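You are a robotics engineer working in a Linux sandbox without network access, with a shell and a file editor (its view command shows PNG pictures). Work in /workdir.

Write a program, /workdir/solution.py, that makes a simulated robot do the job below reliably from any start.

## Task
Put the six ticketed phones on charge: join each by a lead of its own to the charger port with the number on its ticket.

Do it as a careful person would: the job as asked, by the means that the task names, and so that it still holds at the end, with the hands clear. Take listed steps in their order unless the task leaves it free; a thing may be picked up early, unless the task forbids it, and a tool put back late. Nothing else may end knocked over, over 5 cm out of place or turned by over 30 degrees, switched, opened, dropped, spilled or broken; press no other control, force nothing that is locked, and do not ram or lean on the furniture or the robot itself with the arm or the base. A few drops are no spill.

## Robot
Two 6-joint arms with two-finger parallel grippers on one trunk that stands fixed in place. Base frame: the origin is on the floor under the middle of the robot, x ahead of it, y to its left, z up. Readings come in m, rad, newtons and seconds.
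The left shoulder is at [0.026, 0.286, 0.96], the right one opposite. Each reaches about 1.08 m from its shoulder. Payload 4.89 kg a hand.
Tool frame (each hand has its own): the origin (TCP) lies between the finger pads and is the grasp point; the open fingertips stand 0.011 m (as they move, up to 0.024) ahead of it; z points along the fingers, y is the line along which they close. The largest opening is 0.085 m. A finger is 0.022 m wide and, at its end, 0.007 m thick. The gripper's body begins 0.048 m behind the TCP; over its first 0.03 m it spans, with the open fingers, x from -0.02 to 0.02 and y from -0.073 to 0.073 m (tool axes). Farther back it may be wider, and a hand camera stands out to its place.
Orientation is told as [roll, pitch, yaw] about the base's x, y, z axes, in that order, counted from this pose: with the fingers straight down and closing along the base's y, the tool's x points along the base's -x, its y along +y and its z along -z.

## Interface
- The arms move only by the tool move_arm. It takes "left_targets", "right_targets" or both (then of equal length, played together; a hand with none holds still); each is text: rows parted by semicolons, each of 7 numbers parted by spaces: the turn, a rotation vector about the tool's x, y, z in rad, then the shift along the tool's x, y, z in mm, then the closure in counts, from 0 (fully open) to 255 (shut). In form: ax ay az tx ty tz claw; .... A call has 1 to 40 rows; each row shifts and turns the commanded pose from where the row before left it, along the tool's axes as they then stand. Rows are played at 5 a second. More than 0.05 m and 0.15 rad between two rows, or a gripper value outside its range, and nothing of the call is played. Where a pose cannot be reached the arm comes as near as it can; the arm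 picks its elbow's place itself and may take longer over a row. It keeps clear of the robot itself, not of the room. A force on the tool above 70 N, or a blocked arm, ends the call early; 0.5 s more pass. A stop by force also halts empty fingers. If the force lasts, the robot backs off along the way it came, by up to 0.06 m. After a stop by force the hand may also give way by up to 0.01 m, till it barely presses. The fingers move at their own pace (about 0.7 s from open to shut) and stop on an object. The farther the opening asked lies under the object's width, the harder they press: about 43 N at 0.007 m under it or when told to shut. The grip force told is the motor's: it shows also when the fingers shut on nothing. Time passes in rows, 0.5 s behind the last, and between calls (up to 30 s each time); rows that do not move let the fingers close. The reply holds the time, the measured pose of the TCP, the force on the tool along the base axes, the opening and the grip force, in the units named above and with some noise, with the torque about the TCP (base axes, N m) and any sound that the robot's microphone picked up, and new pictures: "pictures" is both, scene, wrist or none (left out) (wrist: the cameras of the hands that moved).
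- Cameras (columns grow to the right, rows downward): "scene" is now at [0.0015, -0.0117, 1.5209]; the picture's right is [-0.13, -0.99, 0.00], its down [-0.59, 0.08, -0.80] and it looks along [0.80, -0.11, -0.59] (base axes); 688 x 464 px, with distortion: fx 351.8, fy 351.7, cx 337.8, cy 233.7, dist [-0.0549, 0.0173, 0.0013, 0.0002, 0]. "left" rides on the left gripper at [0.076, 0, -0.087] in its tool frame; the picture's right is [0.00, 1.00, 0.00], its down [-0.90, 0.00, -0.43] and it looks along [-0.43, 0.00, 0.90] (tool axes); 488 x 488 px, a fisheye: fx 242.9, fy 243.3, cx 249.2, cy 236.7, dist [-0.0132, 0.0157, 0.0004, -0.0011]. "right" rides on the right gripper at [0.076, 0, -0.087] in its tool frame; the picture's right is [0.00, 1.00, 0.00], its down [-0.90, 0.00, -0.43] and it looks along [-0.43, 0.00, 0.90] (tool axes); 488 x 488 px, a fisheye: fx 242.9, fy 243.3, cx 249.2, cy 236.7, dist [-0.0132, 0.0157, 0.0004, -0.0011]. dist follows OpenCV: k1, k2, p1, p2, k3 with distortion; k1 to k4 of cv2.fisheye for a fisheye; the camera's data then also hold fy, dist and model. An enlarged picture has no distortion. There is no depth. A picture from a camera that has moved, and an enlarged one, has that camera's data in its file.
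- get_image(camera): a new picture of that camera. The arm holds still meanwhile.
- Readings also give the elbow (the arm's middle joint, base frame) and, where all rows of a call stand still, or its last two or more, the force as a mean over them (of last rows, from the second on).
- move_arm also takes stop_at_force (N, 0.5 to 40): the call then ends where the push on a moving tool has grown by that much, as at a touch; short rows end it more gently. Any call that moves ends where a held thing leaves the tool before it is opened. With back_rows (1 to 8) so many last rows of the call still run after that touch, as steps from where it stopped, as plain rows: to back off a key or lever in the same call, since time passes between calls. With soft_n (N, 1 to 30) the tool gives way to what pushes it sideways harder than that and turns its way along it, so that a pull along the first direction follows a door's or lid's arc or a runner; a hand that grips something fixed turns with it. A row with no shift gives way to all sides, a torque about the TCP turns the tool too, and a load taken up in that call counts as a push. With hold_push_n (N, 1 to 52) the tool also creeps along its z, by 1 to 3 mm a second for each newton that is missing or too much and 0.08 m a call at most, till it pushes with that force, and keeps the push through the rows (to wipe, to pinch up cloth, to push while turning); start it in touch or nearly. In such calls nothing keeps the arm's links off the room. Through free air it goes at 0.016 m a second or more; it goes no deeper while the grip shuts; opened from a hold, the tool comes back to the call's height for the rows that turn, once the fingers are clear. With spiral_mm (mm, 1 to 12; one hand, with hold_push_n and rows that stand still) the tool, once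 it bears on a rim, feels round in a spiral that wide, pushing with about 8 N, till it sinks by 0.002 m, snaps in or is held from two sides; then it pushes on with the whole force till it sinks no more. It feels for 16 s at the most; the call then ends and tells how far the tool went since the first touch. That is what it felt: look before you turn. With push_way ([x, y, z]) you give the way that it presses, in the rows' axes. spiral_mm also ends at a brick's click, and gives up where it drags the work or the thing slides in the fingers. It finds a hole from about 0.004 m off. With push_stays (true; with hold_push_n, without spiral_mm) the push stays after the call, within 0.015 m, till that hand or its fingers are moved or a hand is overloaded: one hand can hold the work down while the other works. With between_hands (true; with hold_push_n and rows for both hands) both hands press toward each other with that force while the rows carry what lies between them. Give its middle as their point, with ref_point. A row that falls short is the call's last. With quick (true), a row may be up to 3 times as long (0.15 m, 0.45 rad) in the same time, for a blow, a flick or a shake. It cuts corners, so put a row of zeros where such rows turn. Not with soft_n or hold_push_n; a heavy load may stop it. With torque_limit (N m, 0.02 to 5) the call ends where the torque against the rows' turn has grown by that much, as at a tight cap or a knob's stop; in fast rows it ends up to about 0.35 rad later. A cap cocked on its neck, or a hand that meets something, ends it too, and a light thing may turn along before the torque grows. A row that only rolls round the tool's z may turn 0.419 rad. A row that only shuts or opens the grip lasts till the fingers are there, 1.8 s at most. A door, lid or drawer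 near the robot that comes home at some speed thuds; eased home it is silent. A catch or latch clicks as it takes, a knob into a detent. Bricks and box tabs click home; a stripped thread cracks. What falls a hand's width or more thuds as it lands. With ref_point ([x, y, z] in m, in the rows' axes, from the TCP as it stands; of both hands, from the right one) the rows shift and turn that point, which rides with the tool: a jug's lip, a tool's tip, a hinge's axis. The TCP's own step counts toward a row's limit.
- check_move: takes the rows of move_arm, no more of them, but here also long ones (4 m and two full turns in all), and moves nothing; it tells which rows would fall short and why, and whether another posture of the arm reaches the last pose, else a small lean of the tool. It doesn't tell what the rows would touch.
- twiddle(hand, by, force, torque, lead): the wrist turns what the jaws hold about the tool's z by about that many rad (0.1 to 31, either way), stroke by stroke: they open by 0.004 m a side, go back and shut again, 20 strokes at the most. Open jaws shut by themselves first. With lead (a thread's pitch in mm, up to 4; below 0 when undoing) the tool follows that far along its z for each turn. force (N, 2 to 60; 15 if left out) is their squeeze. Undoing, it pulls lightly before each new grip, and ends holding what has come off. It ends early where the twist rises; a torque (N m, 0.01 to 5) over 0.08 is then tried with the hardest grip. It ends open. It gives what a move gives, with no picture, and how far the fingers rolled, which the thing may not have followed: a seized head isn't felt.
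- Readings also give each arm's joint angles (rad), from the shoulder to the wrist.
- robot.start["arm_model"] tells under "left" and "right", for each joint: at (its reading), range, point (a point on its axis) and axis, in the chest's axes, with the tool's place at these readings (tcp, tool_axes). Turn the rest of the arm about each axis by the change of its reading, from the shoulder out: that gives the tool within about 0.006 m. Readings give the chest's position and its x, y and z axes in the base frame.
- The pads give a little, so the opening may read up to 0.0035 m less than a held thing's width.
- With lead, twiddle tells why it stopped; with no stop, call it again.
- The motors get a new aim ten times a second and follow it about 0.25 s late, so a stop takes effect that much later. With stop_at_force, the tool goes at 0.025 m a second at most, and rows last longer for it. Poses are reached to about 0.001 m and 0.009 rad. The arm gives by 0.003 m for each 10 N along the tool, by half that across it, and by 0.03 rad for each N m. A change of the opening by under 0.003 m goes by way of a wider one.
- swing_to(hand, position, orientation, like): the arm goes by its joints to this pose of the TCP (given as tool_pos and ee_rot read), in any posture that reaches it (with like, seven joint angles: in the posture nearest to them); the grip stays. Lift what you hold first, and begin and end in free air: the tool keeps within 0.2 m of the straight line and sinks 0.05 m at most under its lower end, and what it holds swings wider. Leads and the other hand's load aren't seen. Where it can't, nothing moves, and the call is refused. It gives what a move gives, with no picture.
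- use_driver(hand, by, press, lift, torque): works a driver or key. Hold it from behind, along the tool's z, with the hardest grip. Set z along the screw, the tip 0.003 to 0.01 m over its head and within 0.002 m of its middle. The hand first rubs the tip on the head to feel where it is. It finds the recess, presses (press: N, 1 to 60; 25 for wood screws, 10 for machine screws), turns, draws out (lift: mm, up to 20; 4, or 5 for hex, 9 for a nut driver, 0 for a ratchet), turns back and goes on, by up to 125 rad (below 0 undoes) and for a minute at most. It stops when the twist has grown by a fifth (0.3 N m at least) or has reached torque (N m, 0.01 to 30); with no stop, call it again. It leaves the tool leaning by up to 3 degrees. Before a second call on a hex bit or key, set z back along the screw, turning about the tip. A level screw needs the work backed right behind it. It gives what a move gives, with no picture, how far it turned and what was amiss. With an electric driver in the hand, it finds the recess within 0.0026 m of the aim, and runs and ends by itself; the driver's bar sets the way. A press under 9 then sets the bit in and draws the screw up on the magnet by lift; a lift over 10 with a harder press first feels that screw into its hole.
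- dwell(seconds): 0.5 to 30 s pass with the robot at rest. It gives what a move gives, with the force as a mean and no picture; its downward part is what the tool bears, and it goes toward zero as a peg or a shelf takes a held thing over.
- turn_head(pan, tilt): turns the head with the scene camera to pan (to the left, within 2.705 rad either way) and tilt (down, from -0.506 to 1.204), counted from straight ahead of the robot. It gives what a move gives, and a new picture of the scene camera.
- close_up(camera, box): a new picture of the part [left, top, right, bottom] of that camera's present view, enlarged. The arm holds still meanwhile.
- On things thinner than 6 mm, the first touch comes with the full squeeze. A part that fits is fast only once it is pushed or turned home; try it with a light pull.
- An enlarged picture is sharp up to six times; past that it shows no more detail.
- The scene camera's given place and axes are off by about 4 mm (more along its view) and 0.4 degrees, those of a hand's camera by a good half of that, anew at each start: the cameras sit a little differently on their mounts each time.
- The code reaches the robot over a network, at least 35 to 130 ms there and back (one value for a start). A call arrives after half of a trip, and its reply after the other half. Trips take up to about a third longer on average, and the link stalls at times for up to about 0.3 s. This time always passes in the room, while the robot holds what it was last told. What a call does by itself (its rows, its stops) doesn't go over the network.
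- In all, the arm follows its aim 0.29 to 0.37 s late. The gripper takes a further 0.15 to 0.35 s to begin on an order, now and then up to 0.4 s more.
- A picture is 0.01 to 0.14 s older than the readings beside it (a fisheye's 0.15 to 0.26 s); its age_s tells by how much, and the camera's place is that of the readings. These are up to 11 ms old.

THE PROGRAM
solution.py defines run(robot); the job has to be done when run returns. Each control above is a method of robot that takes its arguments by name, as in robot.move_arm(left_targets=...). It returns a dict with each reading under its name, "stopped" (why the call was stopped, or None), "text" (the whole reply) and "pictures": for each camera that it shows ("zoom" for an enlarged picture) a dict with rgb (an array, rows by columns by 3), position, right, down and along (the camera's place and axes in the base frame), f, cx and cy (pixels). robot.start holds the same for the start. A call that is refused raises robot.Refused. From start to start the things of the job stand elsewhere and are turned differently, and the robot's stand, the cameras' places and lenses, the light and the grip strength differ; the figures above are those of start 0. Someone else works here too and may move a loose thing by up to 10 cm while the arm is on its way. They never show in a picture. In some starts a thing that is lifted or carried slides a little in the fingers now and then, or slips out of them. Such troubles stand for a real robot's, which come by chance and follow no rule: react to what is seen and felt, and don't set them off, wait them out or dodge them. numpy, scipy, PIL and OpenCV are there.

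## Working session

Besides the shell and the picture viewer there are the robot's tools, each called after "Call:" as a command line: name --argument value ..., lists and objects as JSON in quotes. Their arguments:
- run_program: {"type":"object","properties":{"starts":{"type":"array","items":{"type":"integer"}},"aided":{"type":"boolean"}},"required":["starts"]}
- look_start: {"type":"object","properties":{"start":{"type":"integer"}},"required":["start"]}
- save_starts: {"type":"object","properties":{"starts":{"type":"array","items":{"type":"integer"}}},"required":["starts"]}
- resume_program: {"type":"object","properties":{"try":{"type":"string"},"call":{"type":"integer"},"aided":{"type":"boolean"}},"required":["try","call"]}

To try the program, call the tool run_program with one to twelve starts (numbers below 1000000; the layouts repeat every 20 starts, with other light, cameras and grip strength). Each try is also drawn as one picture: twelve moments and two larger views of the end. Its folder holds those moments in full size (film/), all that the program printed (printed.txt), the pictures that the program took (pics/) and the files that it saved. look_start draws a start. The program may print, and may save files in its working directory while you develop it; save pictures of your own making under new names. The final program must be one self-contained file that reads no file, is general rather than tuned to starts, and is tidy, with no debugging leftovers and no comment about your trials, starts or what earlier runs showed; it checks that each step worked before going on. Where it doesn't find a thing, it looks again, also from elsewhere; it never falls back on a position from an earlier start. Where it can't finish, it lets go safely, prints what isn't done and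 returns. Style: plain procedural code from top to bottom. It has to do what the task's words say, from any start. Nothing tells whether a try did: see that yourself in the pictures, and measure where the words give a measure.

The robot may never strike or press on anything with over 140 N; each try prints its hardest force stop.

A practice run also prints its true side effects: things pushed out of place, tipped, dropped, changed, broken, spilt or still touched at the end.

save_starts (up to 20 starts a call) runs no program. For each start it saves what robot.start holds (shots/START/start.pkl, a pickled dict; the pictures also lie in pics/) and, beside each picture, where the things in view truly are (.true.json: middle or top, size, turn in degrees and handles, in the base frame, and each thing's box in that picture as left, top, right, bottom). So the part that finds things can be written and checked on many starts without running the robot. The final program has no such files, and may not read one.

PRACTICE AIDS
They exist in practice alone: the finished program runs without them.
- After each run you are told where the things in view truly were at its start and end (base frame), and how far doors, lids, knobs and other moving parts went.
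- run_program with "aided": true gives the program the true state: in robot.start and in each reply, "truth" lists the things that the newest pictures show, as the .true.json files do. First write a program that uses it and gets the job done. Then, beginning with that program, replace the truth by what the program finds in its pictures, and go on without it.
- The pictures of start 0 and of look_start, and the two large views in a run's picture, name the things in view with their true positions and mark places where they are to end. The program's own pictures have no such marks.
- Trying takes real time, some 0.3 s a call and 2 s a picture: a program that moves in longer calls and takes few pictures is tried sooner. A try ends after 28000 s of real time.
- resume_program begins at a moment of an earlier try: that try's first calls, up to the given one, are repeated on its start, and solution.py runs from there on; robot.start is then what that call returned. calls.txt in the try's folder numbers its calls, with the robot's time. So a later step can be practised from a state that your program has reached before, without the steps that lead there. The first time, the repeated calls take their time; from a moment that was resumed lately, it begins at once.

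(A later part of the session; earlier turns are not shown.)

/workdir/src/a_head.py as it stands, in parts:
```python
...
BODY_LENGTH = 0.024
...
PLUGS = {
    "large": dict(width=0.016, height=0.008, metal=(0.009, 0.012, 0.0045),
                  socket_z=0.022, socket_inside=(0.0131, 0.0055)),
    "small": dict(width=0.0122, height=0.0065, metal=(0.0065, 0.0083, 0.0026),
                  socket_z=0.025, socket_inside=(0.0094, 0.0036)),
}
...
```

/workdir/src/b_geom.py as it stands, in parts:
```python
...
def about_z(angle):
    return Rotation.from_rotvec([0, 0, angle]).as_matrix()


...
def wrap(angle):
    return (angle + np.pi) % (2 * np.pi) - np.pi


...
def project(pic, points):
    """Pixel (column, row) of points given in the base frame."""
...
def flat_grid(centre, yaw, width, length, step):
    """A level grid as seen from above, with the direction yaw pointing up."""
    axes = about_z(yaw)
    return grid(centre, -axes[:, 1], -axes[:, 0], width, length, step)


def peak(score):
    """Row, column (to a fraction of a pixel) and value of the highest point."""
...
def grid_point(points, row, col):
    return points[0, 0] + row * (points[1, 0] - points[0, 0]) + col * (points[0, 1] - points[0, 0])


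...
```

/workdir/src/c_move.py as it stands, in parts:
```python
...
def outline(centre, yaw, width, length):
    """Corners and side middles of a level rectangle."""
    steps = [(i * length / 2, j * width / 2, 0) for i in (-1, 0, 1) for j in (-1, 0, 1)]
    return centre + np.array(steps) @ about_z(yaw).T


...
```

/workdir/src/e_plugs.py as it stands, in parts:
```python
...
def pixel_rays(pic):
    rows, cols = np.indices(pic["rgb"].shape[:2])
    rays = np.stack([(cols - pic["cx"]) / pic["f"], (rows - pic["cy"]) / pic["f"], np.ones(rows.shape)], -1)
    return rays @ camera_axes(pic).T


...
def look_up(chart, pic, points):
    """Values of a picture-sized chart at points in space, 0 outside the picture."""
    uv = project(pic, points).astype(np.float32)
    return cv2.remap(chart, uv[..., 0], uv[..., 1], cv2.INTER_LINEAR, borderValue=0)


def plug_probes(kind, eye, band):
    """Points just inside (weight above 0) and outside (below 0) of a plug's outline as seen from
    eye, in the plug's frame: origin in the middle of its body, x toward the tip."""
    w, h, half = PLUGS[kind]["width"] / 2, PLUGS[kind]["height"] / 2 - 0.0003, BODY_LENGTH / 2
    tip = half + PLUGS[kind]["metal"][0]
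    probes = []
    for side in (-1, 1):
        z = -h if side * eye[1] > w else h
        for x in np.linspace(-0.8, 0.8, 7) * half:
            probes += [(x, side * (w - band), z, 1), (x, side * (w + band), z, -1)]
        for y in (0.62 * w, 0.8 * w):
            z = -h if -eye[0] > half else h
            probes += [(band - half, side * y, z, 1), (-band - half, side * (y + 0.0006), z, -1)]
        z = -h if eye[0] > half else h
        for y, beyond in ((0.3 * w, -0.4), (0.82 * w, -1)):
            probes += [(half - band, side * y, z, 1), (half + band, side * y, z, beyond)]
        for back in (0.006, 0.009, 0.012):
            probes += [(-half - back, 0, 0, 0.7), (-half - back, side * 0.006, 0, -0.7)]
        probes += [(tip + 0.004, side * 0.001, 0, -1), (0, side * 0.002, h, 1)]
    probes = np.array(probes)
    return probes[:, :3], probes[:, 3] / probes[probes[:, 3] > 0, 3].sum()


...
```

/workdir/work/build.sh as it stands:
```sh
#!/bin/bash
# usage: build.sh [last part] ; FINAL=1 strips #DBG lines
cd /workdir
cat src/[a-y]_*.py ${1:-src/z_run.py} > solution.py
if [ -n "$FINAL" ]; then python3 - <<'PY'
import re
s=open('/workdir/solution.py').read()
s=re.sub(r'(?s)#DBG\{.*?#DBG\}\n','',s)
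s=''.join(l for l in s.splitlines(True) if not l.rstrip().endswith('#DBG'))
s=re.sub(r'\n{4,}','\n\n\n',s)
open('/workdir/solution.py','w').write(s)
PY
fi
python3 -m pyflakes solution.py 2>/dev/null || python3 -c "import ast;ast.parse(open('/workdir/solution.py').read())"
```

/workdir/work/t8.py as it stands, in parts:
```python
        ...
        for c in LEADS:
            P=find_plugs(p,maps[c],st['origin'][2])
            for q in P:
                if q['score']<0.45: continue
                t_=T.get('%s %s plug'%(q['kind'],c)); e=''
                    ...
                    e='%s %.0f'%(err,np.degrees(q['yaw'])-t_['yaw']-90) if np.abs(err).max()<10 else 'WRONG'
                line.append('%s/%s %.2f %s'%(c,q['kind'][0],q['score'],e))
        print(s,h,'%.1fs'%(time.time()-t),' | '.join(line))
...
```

View /workdir/work/m.png

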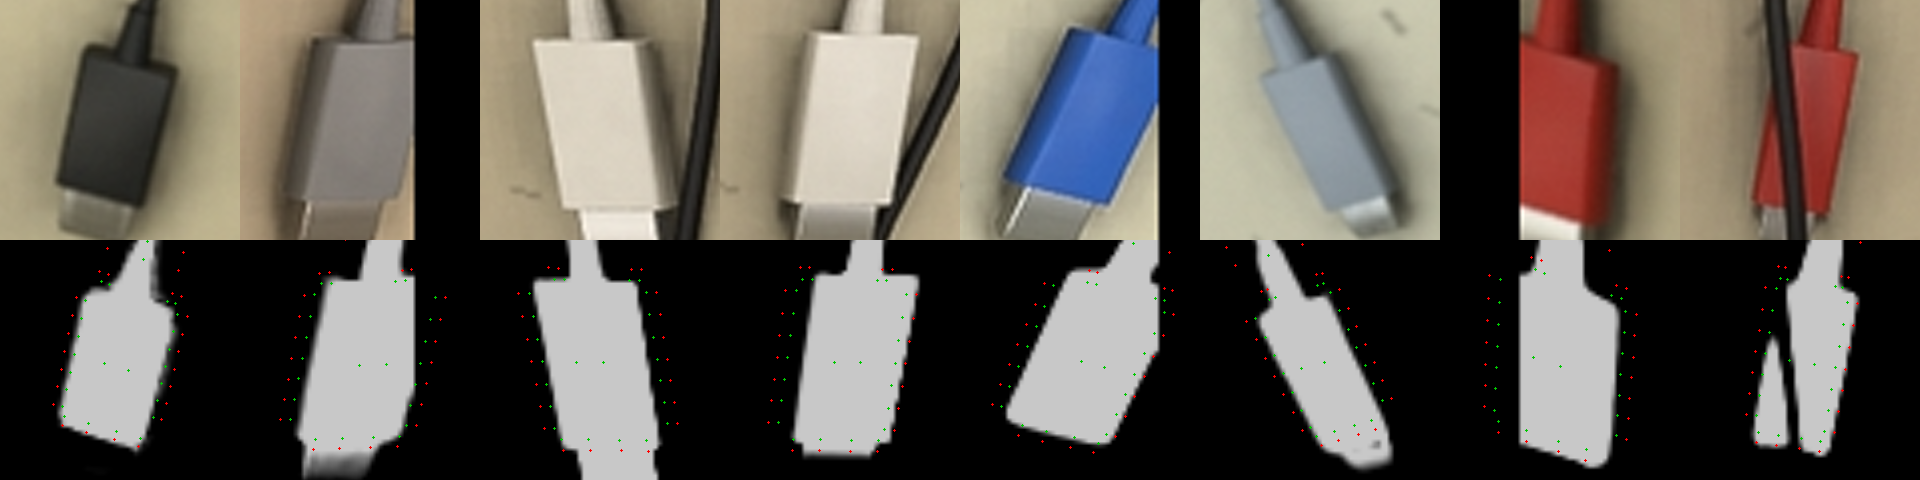

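```bash
cd /workdir; python3 - <<'EOF'
s=open('src/e_plugs.py').read()
i=s.index('def plug_probes')
s=s[:i]+'''def plug_probes(colour, kind, eye, band):
    """Points just inside (weight above 0) and outside (below 0) of a plug's outline as seen from
    eye, in the plug's frame: origin in the middle of its body, x toward the tip."""
    w, top, half = PLUGS[kind]["width"] / 2, PLUGS[kind]["height"] / 2 - 0.0004, BODY_LENGTH / 2
    foot = top * {"white": 0.7, "grey": 0.0}.get(colour, -0.8)  # pale flanks take on the table's tint
    tip = half + PLUGS[kind]["metal"][0]
    probes = []
    for side in (-1, 1):
        z = foot if side * eye[1] > w else top
        for x in np.linspace(-0.8, 0.8, 7) * half:
            probes += [(x, side * (w - band), z, 1), (x, side * (w + band), z, -1)]
        z = foot if -eye[0] > half else top
        for y in (0.62 * w, 0.8 * w):
            probes += [(band - half, side * y, z, 1), (-band - half, side * (y + 0.0006), z, -1)]
        z = foot if eye[0] > half else top
        for y, beyond in ((0.3 * w, -0.4), (0.82 * w, -1)):
            probes += [(half - band, side * y, z, 1), (half + band, side * y, z, beyond)]
        for back in (0.006, 0.009, 0.012):
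            probes += [(-half - back, 0, 0, 0.7), (-half - back, side * 0.006, 0, -0.7)]
        probes += [(tip + 0.004, side * 0.001, 0, -1), (0, side * 0.002, top, 1)]
    probes = np.array(probes)
    return probes[:, :3], probes[:, 3] / probes[probes[:, 3] > 0, 3].sum()


def best_pose(chart, pic, plug, shifts, turns, band):
    """The plug at that one of all these shifts and turns at which it fits its colour's chart best."""
    moves = np.array([(a, b, 0) for a in shifts for b in shifts])
    best = dict(plug, score=-1)
    for yaw in plug["yaw"] + turns:
        axes = about_z(yaw)
        points, weights = plug_probes(plug["colour"], plug["kind"], axes.T @ (pic["position"] - plug["centre"]), band)
        scores = look_up(chart, pic, plug["centre"] + (moves[:, None] + points[None]) @ axes.T) @ weights
        if scores.max() > best["score"]:
            best.update(score=float(scores.max()), centre=plug["centre"] + axes @ moves[scores.argmax()], yaw=wrap(yaw))
    return best


def find_plugs(pic, colour, table_z):
    """The loose plugs of one colour in a picture. Each is fitted as either kind: score tells how
    well it fits, rank also how much better than the other kind."""
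    rows, cols = pic["rgb"].shape[:2]
    sight = pixel_rays(pic)[rows // 2, cols // 2]
    middle = pic["position"] + sight * (table_z + 0.006 - pic["position"][2]) / sight[2]
    pixel = np.linalg.norm(middle - pic["position"]) / pic["f"]
    span = min(0.6, 1.5 * pixel * cols)
    points = flat_grid(middle, 0, span, span, 0.001)
    disc = cv2.getStructuringElement(cv2.MORPH_ELLIPSE, (13, 13)).astype(np.float32)
    solid = cv2.filter2D(look_up(pic["maps"][colour], pic, points), -1, disc / disc.sum())
    solid = cv2.GaussianBlur(solid, (0, 0), 2.5)
    chart = cv2.GaussianBlur(pic["maps"][colour], (0, 0), 0.0004 / pixel)
    plugs = []
    for _ in range(5):
        row, col, value = peak(solid)
        if value < 0.36:
            break
        cv2.circle(solid, (round(col), round(row)), 17, 0, -1)
        pair = []
        for kind in PLUGS:
            centre = np.array([*grid_point(points, row, col)[:2], table_z + PLUGS[kind]["height"] / 2])
            plug = best_pose(chart, pic, dict(colour=colour, kind=kind, centre=centre, yaw=0.0),
                             np.linspace(-0.009, 0.009, 13), np.radians(np.arange(0, 360, 10)), 0.0018)
            for reach, turn, band in ((0.002, 0.12, 0.0013), (0.0007, 0.04, 0.001)):
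                plug = best_pose(chart, pic, plug, np.linspace(-reach, reach, 9), np.linspace(-turn, turn, 7), band)
            pair.append(plug)
        for plug, other in (pair, pair[::-1]):
            corners = project(pic, outline(plug["centre"], plug["yaw"], 0.022, 0.036))
            if plug["score"] > 0.4 and corners.min() > 0 and corners.max() < cols - 1:
                plugs.append(dict(plug, rank=2 * plug["score"] - other["score"]))
    return sorted(plugs, key=lambda plug: -plug["rank"])
'''
open('src/e_plugs.py','w').write(s)
s=open('work/t8.py').read()
s=s.replace("P=find_plugs(p,maps[c],st['origin'][2])","p['maps']=maps; P=find_plugs(p,c,st['origin'][2])").replace("if q['score']<0.45: continue","if q['rank']<0.55: continue").replace("(c,q['kind'][0],q['score'],e)","(c,q['kind'][0],q['rank'],e)")
open('work/t8.py','w').write(s)
EOF
work/build.sh src/z_survey.py; python3 work/t8.py | sed -E 's/\[[^]]*\] -?[0-9]+//g'
```

```text
0 left 2.5s black/s 1.19  | black/l 0.94  | black/l 0.64  | red/s 1.19  | red/l 1.16  | red/s 0.85  | red/l 0.77  | blue/l 0.99  | blue/l 0.64 
0 left 2.6s white/s 1.26  | white/l 1.14  | white/s 0.86  | grey/s 0.56 WRONG | red/s 1.25  | red/l 1.12  | red/s 0.86  | red/l 0.75 
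0 right 2.6s grey/l 1.09  | grey/s 1.04  | grey/l 0.78  | grey/s 0.78  | black/l 0.76  | black/s 0.63 WRONG | blue/s 1.25  | blue/l 1.17  | blue/l 0.82 
0 right 2.1s grey/s 1.14  | grey/l 1.08  | grey/l 0.77  | grey/s 0.61  | green/s 1.28  | green/l 1.22 
3 left 2.5s black/s 0.95  | black/l 0.91  | red/l 1.24  | red/s 1.18  | red/l 0.88  | blue/l 1.05  | blue/l 0.65 
3 left 2.4s white/s 1.28  | white/l 1.20  | white/l 0.81  | grey/s 0.56 WRONG | red/s 1.27 
3 right 2.4s grey/s 1.21  | grey/l 1.18  | grey/l 0.87  | grey/s 0.78  | black/l 0.77  | black/s 0.64 WRONG | blue/s 1.24  | blue/l 1.12  | blue/s 0.89  | blue/l 0.74 
3 right 1.9s grey/s 1.20  | green/s 1.27  | green/l 1.23  | green/s 0.90 
6 left 3.8s white/l 1.09  | black/s 0.98  | black/l 0.84  | black/s 0.58 WRONG | red/l 1.21  | red/s 1.06  | red/l 0.83  | blue/l 1.04  | blue/l 0.74  | blue/s 0.56 WRONG
6 left 2.8s white/s 1.26  | white/l 1.03  | white/l 0.62  | white/s 0.58 WRONG | black/s 1.07  | black/s 0.55 
6 right 2.9s grey/s 1.16  | grey/l 1.11  | grey/l 0.90  | blue/s 1.29  | blue/l 1.20  | blue/l 0.79  | blue/s 0.55 WRONG | green/l 0.95  | green/l 0.66  | green/s 0.56 
6 right 1.8s grey/s 1.14  | grey/l 1.00  | grey/l 0.77  | grey/s 0.60  | green/s 1.26  | green/l 1.08  | green/l 0.75 
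9 left 3.0s black/s 1.20  | black/l 0.91  | black/l 0.90  | red/l 1.11  | red/l 0.71  | blue/s 1.25  | blue/l 1.21  | blue/l 0.79  | blue/s 0.58 
9 left 2.6s white/s 1.26  | white/l 1.17  | white/l 0.77  | white/l 0.75  | red/s 1.27  | red/l 1.13  | red/s 0.88  | red/l 0.73 
9 right 2.1s grey/s 1.29  | grey/l 1.24  | grey/l 0.92  | grey/s 0.58  | black/l 0.85  | blue/s 1.22 
9 right 1.5s green/s 1.29  | green/l 1.24  | green/l 0.80  | green/s 0.58 
```

```bash
cd /workdir && ls src work runs && cat src/a_head.py src/b_geom.py src/c_move.py
```

```text
runs:
002_start3
003_start3
004_start3
005_start3
006_start0
006_start3
006_start6
006_start9

src:
a_head.py
b_geom.py
c_move.py
d_station.py
e_plugs.py
z_survey.py

work:
all0.png
all1.png
base.py
build.sh
geo.py
m.png
mont.py
t1.py
t2.py
t3.py
t4.py
t5.py
t6.py
t7.py
t8.py
t9.py
truth.py
z0.png
"""Put six ticketed phones on charge, each by its own lead to the port with its ticket's number.

Lengths are in metres and angles in radians. The charger and the two phone racks stand in one
row, the "station". Its frame has the origin on the table under the middle of the charger's
front, x pointing into the ports, y to the left and z up.
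"""
import cv2
import numpy as np
from scipy.optimize import least_squares, linear_sum_assignment
from scipy.spatial.transform import Rotation

# ---------------------------------------------------------------- the shapes of things
TABLE_GUESS = 0.74
TABLE_HALF_WIDTH = 0.38
PORT_Y = 0.026 * np.array([2.5, 1.5, 0.5, -0.5, -1.5, -2.5])
PHONE_Y = np.array([0.2937, 0.2135, 0.1333, -0.1333, -0.2135, -0.2937])
TICKET_DIGIT = dict(x=0.047, z=0.0295, width=0.0265, height=0.038)
PORT_DIGIT = dict(x=0.0185, z=0.045, width=0.013, height=0.021)
BODY_LENGTH = 0.024
BOOT_LENGTH = 0.009
PLUGS = {
    "large": dict(width=0.016, height=0.008, metal=(0.009, 0.012, 0.0045),
                  socket_z=0.022, socket_inside=(0.0131, 0.0055)),
    "small": dict(width=0.0122, height=0.0065, metal=(0.0065, 0.0083, 0.0026),
                  socket_z=0.025, socket_inside=(0.0094, 0.0036)),
}
# Tints are logarithms of red over green and of blue over green, counted from the table's.
LEAD_TINTS = {"red": (0.85, 0.06), "blue": (-0.45, 0.64), "green": (-0.68, -0.38)}
LEADS = ("white", "grey", "black", *LEAD_TINTS)
DIGIT_SHAPES = """
...###.... ..#####... ...####... .....###.. .########. ...#####..
.#####.... .########. .########. .....###.. .########. ..#######.
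######.... ####..###. .###..###. ....####.. .##....... .###..###.
##..###... ###....### ###....### ...##.##.. .##....... ###.......
....###... .......### .......##. ...##.##.. .##....... ###.......
....###... ......###. ......###. ..##..##.. .#######.. ###.####..
....###... .....####. ....####.. ..##..##.. #########. #########.
....###... ....####.. ....#####. .##...##.. ###...#### ###....###
....###... ...###.... .......### ##....##.. .......### ###....###
....###... ..###..... .......### ########## .......### ###....###
....###... .###...... ###....### ########## .......### ###....###
....###... ####...... ####..#### ......##.. ###...#### .###..####
########## ########## .########. ......##.. .########. ..#######.
########## ########## ...#####.. ......##.. ..#####... ...#####..
"""
DIGITS = [np.array([[c == "#" for c in line.split()[k]] for line in DIGIT_SHAPES.split("\n")[1:-1]],
                   np.float32) for k in range(6)]

# ---------------------------------------------------------------- the robot
HANDS = ("left", "right")
FINGERS_DOWN = np.diag([-1.0, 1.0, -1.0])
FINGERTIP = 0.024
FULL_OPENING = 0.085
PARK = {"left": np.array([0.42, 0.47, 1.02]), "right": np.array([0.42, -0.47, 1.02])}


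# ================================================================ geometry
def about_z(angle):
    return Rotation.from_rotvec([0, 0, angle]).as_matrix()


def tool_axes(yaw, pitch=0.0):
    return Rotation.from_euler("xyz", [0, pitch, yaw]).as_matrix() @ FINGERS_DOWN


def wrap(angle):
    return (angle + np.pi) % (2 * np.pi) - np.pi


def in_base(station, x, y, z):
    return station["origin"] + about_z(station["yaw"]) @ np.array([x, y, z])


def in_station(station, points):
    return (points - station["origin"]) @ about_z(station["yaw"])


def camera_axes(pic):
    return np.column_stack([pic["right"], pic["down"], pic["along"]])


def project(pic, points):
    """Pixel (column, row) of points given in the base frame."""
    x, y, z = np.moveaxis((np.asarray(points) - pic["position"]) @ camera_axes(pic), -1, 0)
    if pic.get("model") == "fisheye":
        r = np.hypot(x, y) + 1e-12
        angle = np.arctan2(r, z)
        bent = angle * np.polyval([*pic["dist"][::-1], 1], angle ** 2)
        a, b = x / r * bent, y / r * bent
    else:
        a, b = x / np.maximum(z, 1e-6), y / np.maximum(z, 1e-6)
        if pic.get("model"):
            r2 = np.minimum(a * a + b * b, 3.0)
            scale = 1 + pic["dist"][0] * r2 + pic["dist"][1] * r2 ** 2
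            a, b = a * scale, b * scale
    return np.stack([pic["f"] * a + pic["cx"], pic.get("fy", pic["f"]) * b + pic["cy"]], -1)


def sample(pic, points):
    """Colours of a grid of points, and which of them lie inside the picture."""
    uv = project(pic, points).astype(np.float32)
    rows, cols = pic["rgb"].shape[:2]
    seen = (uv[..., 0] > 0) & (uv[..., 0] < cols - 1) & (uv[..., 1] > 0) & (uv[..., 1] < rows - 1)
    rgb = cv2.remap(pic["rgb"].astype(np.float32), uv[..., 0], uv[..., 1], cv2.INTER_LINEAR,
                    borderMode=cv2.BORDER_REPLICATE)
    return rgb, seen


def grid(centre, across, down, width, height, step):
    """Points on a plane round a centre, laid out like the pixels of a picture."""
    cols = np.arange(-round(width / 2 / step), round(width / 2 / step) + 1) * step
    rows = np.arange(-round(height / 2 / step), round(height / 2 / step) + 1) * step
    return centre + cols[None, :, None] * across + rows[:, None, None] * down


def flat_grid(centre, yaw, width, length, step):
    """A level grid as seen from above, with the direction yaw pointing up."""
    axes = about_z(yaw)
    return grid(centre, -axes[:, 1], -axes[:, 0], width, length, step)


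def peak(score):
    """Row, column (to a fraction of a pixel) and value of the highest point."""
    r, c = np.unravel_index(np.argmax(score), score.shape)
    place = []
    for line, i in ((score[:, c], r), (score[r], c)):
        bend = line[i - 1] - 2 * line[i] + line[i + 1] if 0 < i < len(line) - 1 else 0
        place.append(i + 0.5 * (line[i - 1] - line[i + 1]) / bend if bend < 0 else float(i))
    return place[0], place[1], float(score[r, c])


def grid_point(points, row, col):
    return points[0, 0] + row * (points[1, 0] - points[0, 0]) + col * (points[0, 1] - points[0, 0])


def window(image, row, col, half_rows, half_cols):
    """A part of an image round a pixel, with the part's first row and column."""
    r0, c0 = max(int(round(row)) - half_rows, 0), max(int(round(col)) - half_cols, 0)
    return image[r0:int(round(row)) + half_rows + 1, c0:int(round(col)) + half_cols + 1], r0, c0


# ================================================================ moving and taking pictures
def measured_pose(reply, hand):
    turn = Rotation.from_euler("xyz", reply[hand + "_ee_rot"]).as_matrix()
    return np.array(reply[hand + "_tool_pos"], float), turn @ FINGERS_DOWN


def new_arm(start, hand):
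    """What the program keeps about an arm: its commanded pose, last readings and camera."""
    pos, axes = measured_pose(start, hand)
    pic = start["pictures"][hand]
    lens = {k: v for k, v in pic.items() if k != "rgb"}
    return dict(hand=hand, pos=pos, axes=axes, claw=0, reply=start, lens=lens, mount_error=np.zeros(6),
                mount_pos=axes.T @ (pic["position"] - pos), mount_axes=axes.T @ camera_axes(pic),
                column=np.array(start["arm_model"][hand]["point"][0][:2]))


def claw_for(opening):
    return int(np.clip(round(255 * (1 - opening / FULL_OPENING)), 0, 255))


def leg_rows(arm, pos, axes=None, step=0.045, count=None):
    """Rows of a straight leg from the commanded pose, which is advanced to the leg's end."""
    axes = arm["axes"] if axes is None else axes
    turn = Rotation.from_matrix(arm["axes"].T @ axes).as_rotvec()
    shift = pos - arm["pos"]
    count = count or int(max(1, np.ceil(np.linalg.norm(shift) / step), np.ceil(np.linalg.norm(turn) / 0.14)))
    rows = []
    for _ in range(count):
        numbers = [*(turn / count), *(1000 * arm["axes"].T @ shift / count)]
        rows.append(" ".join("%.5f" % n for n in numbers) + " %d" % arm["claw"])
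        arm["axes"] = arm["axes"] @ Rotation.from_rotvec(turn / count).as_matrix()
    arm["pos"], arm["axes"] = np.array(pos, float), axes
    return rows


def still_rows(arm, count=1):
    return ["0 0 0 0 0 0 %d" % arm["claw"]] * count


def note_reply(arm, reply, touching=False):
    """Keep the readings, and keep the record of the commanded pose true to them."""
    arm["reply"] = reply
    pos, axes = measured_pose(reply, arm["hand"])
    turn = Rotation.from_matrix(arm["axes"].T @ axes).as_rotvec()
    off = np.linalg.norm(pos - arm["pos"]) > 0.003 or np.linalg.norm(turn) > 0.025
    share = 1.0 if reply["stopped"] or (off and not touching) else 0.0 if touching else 0.15
    arm["pos"] = arm["pos"] + share * (pos - arm["pos"])
    arm["axes"] = arm["axes"] @ Rotation.from_rotvec(share * turn).as_matrix()


def play(robot, arm, rows, touching=False, **options):
    """Play rows with one arm. touching says that the tool may end up pressing on something."""
    for first in range(0, len(rows), 40):
        reply = robot.move_arm(**{arm["hand"] + "_targets": ";".join(rows[first:first + 40])}, **options)
        if reply["stopped"]:
            break
    note_reply(arm, reply, touching)
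    return reply


def play_both(robot, arms, rows):
    count = max(len(rows[hand]) for hand in HANDS)
    rows = {hand: rows[hand] + still_rows(arms[hand], count - len(rows[hand])) for hand in HANDS}
    for first in range(0, count, 40):
        reply = robot.move_arm(**{hand + "_targets": ";".join(rows[hand][first:first + 40]) for hand in HANDS})
        if reply["stopped"]:
            break
    for hand in HANDS:
        note_reply(arms[hand], reply)


def with_pose(pic, position, axes):
    return dict(pic, position=position, right=axes[:, 0], down=axes[:, 1], along=axes[:, 2])


def corrected(pic, mount_error):
    axes = camera_axes(pic)
    return with_pose(dict(pic, uncorrected=pic), pic["position"] + axes @ mount_error[:3],
                     axes @ Rotation.from_rotvec(mount_error[3:]).as_matrix())


def enlarge(robot, camera, view, size, points):
    """An enlarged picture of a camera that takes in the given points."""
    uv = project(view, points).reshape(-1, 2)
    low, high = np.clip(uv.min(0), 0, np.array(size) - 20), np.clip(uv.max(0), 0, size)
    high = np.maximum(high, low + 20)
    return robot.close_up(camera=camera, box=[int(n) for n in (*low, *high)])["pictures"]["zoom"]


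def hand_picture(robot, arm, points):
    pos, axes = measured_pose(arm["reply"], arm["hand"])
    view = with_pose(arm["lens"], pos + axes @ arm["mount_pos"], axes @ arm["mount_axes"])
    size = robot.start["pictures"][arm["hand"]]["rgb"].shape[1::-1]
    pic = corrected(enlarge(robot, arm["hand"], view, size, points), arm["mount_error"])
    return dict(pic, tool_pos=pos, tool_axes=axes)


def scene_picture(robot, view, points):
    return enlarge(robot, "scene", view, view["rgb"].shape[1::-1], points)


def outline(centre, yaw, width, length):
    """Corners and side middles of a level rectangle."""
    steps = [(i * length / 2, j * width / 2, 0) for i in (-1, 0, 1) for j in (-1, 0, 1)]
    return centre + np.array(steps) @ about_z(yaw).T


def viewing_place(arm, target, axes, distance, lean):
    """The TCP's place from which the camera sees a target this far off and this far over its axis."""
    camera = axes @ arm["mount_axes"]
    sight = np.cos(lean) * camera[:, 2] - np.sin(lean) * camera[:, 1]
    return target - distance * sight - axes @ arm["mount_pos"]
```

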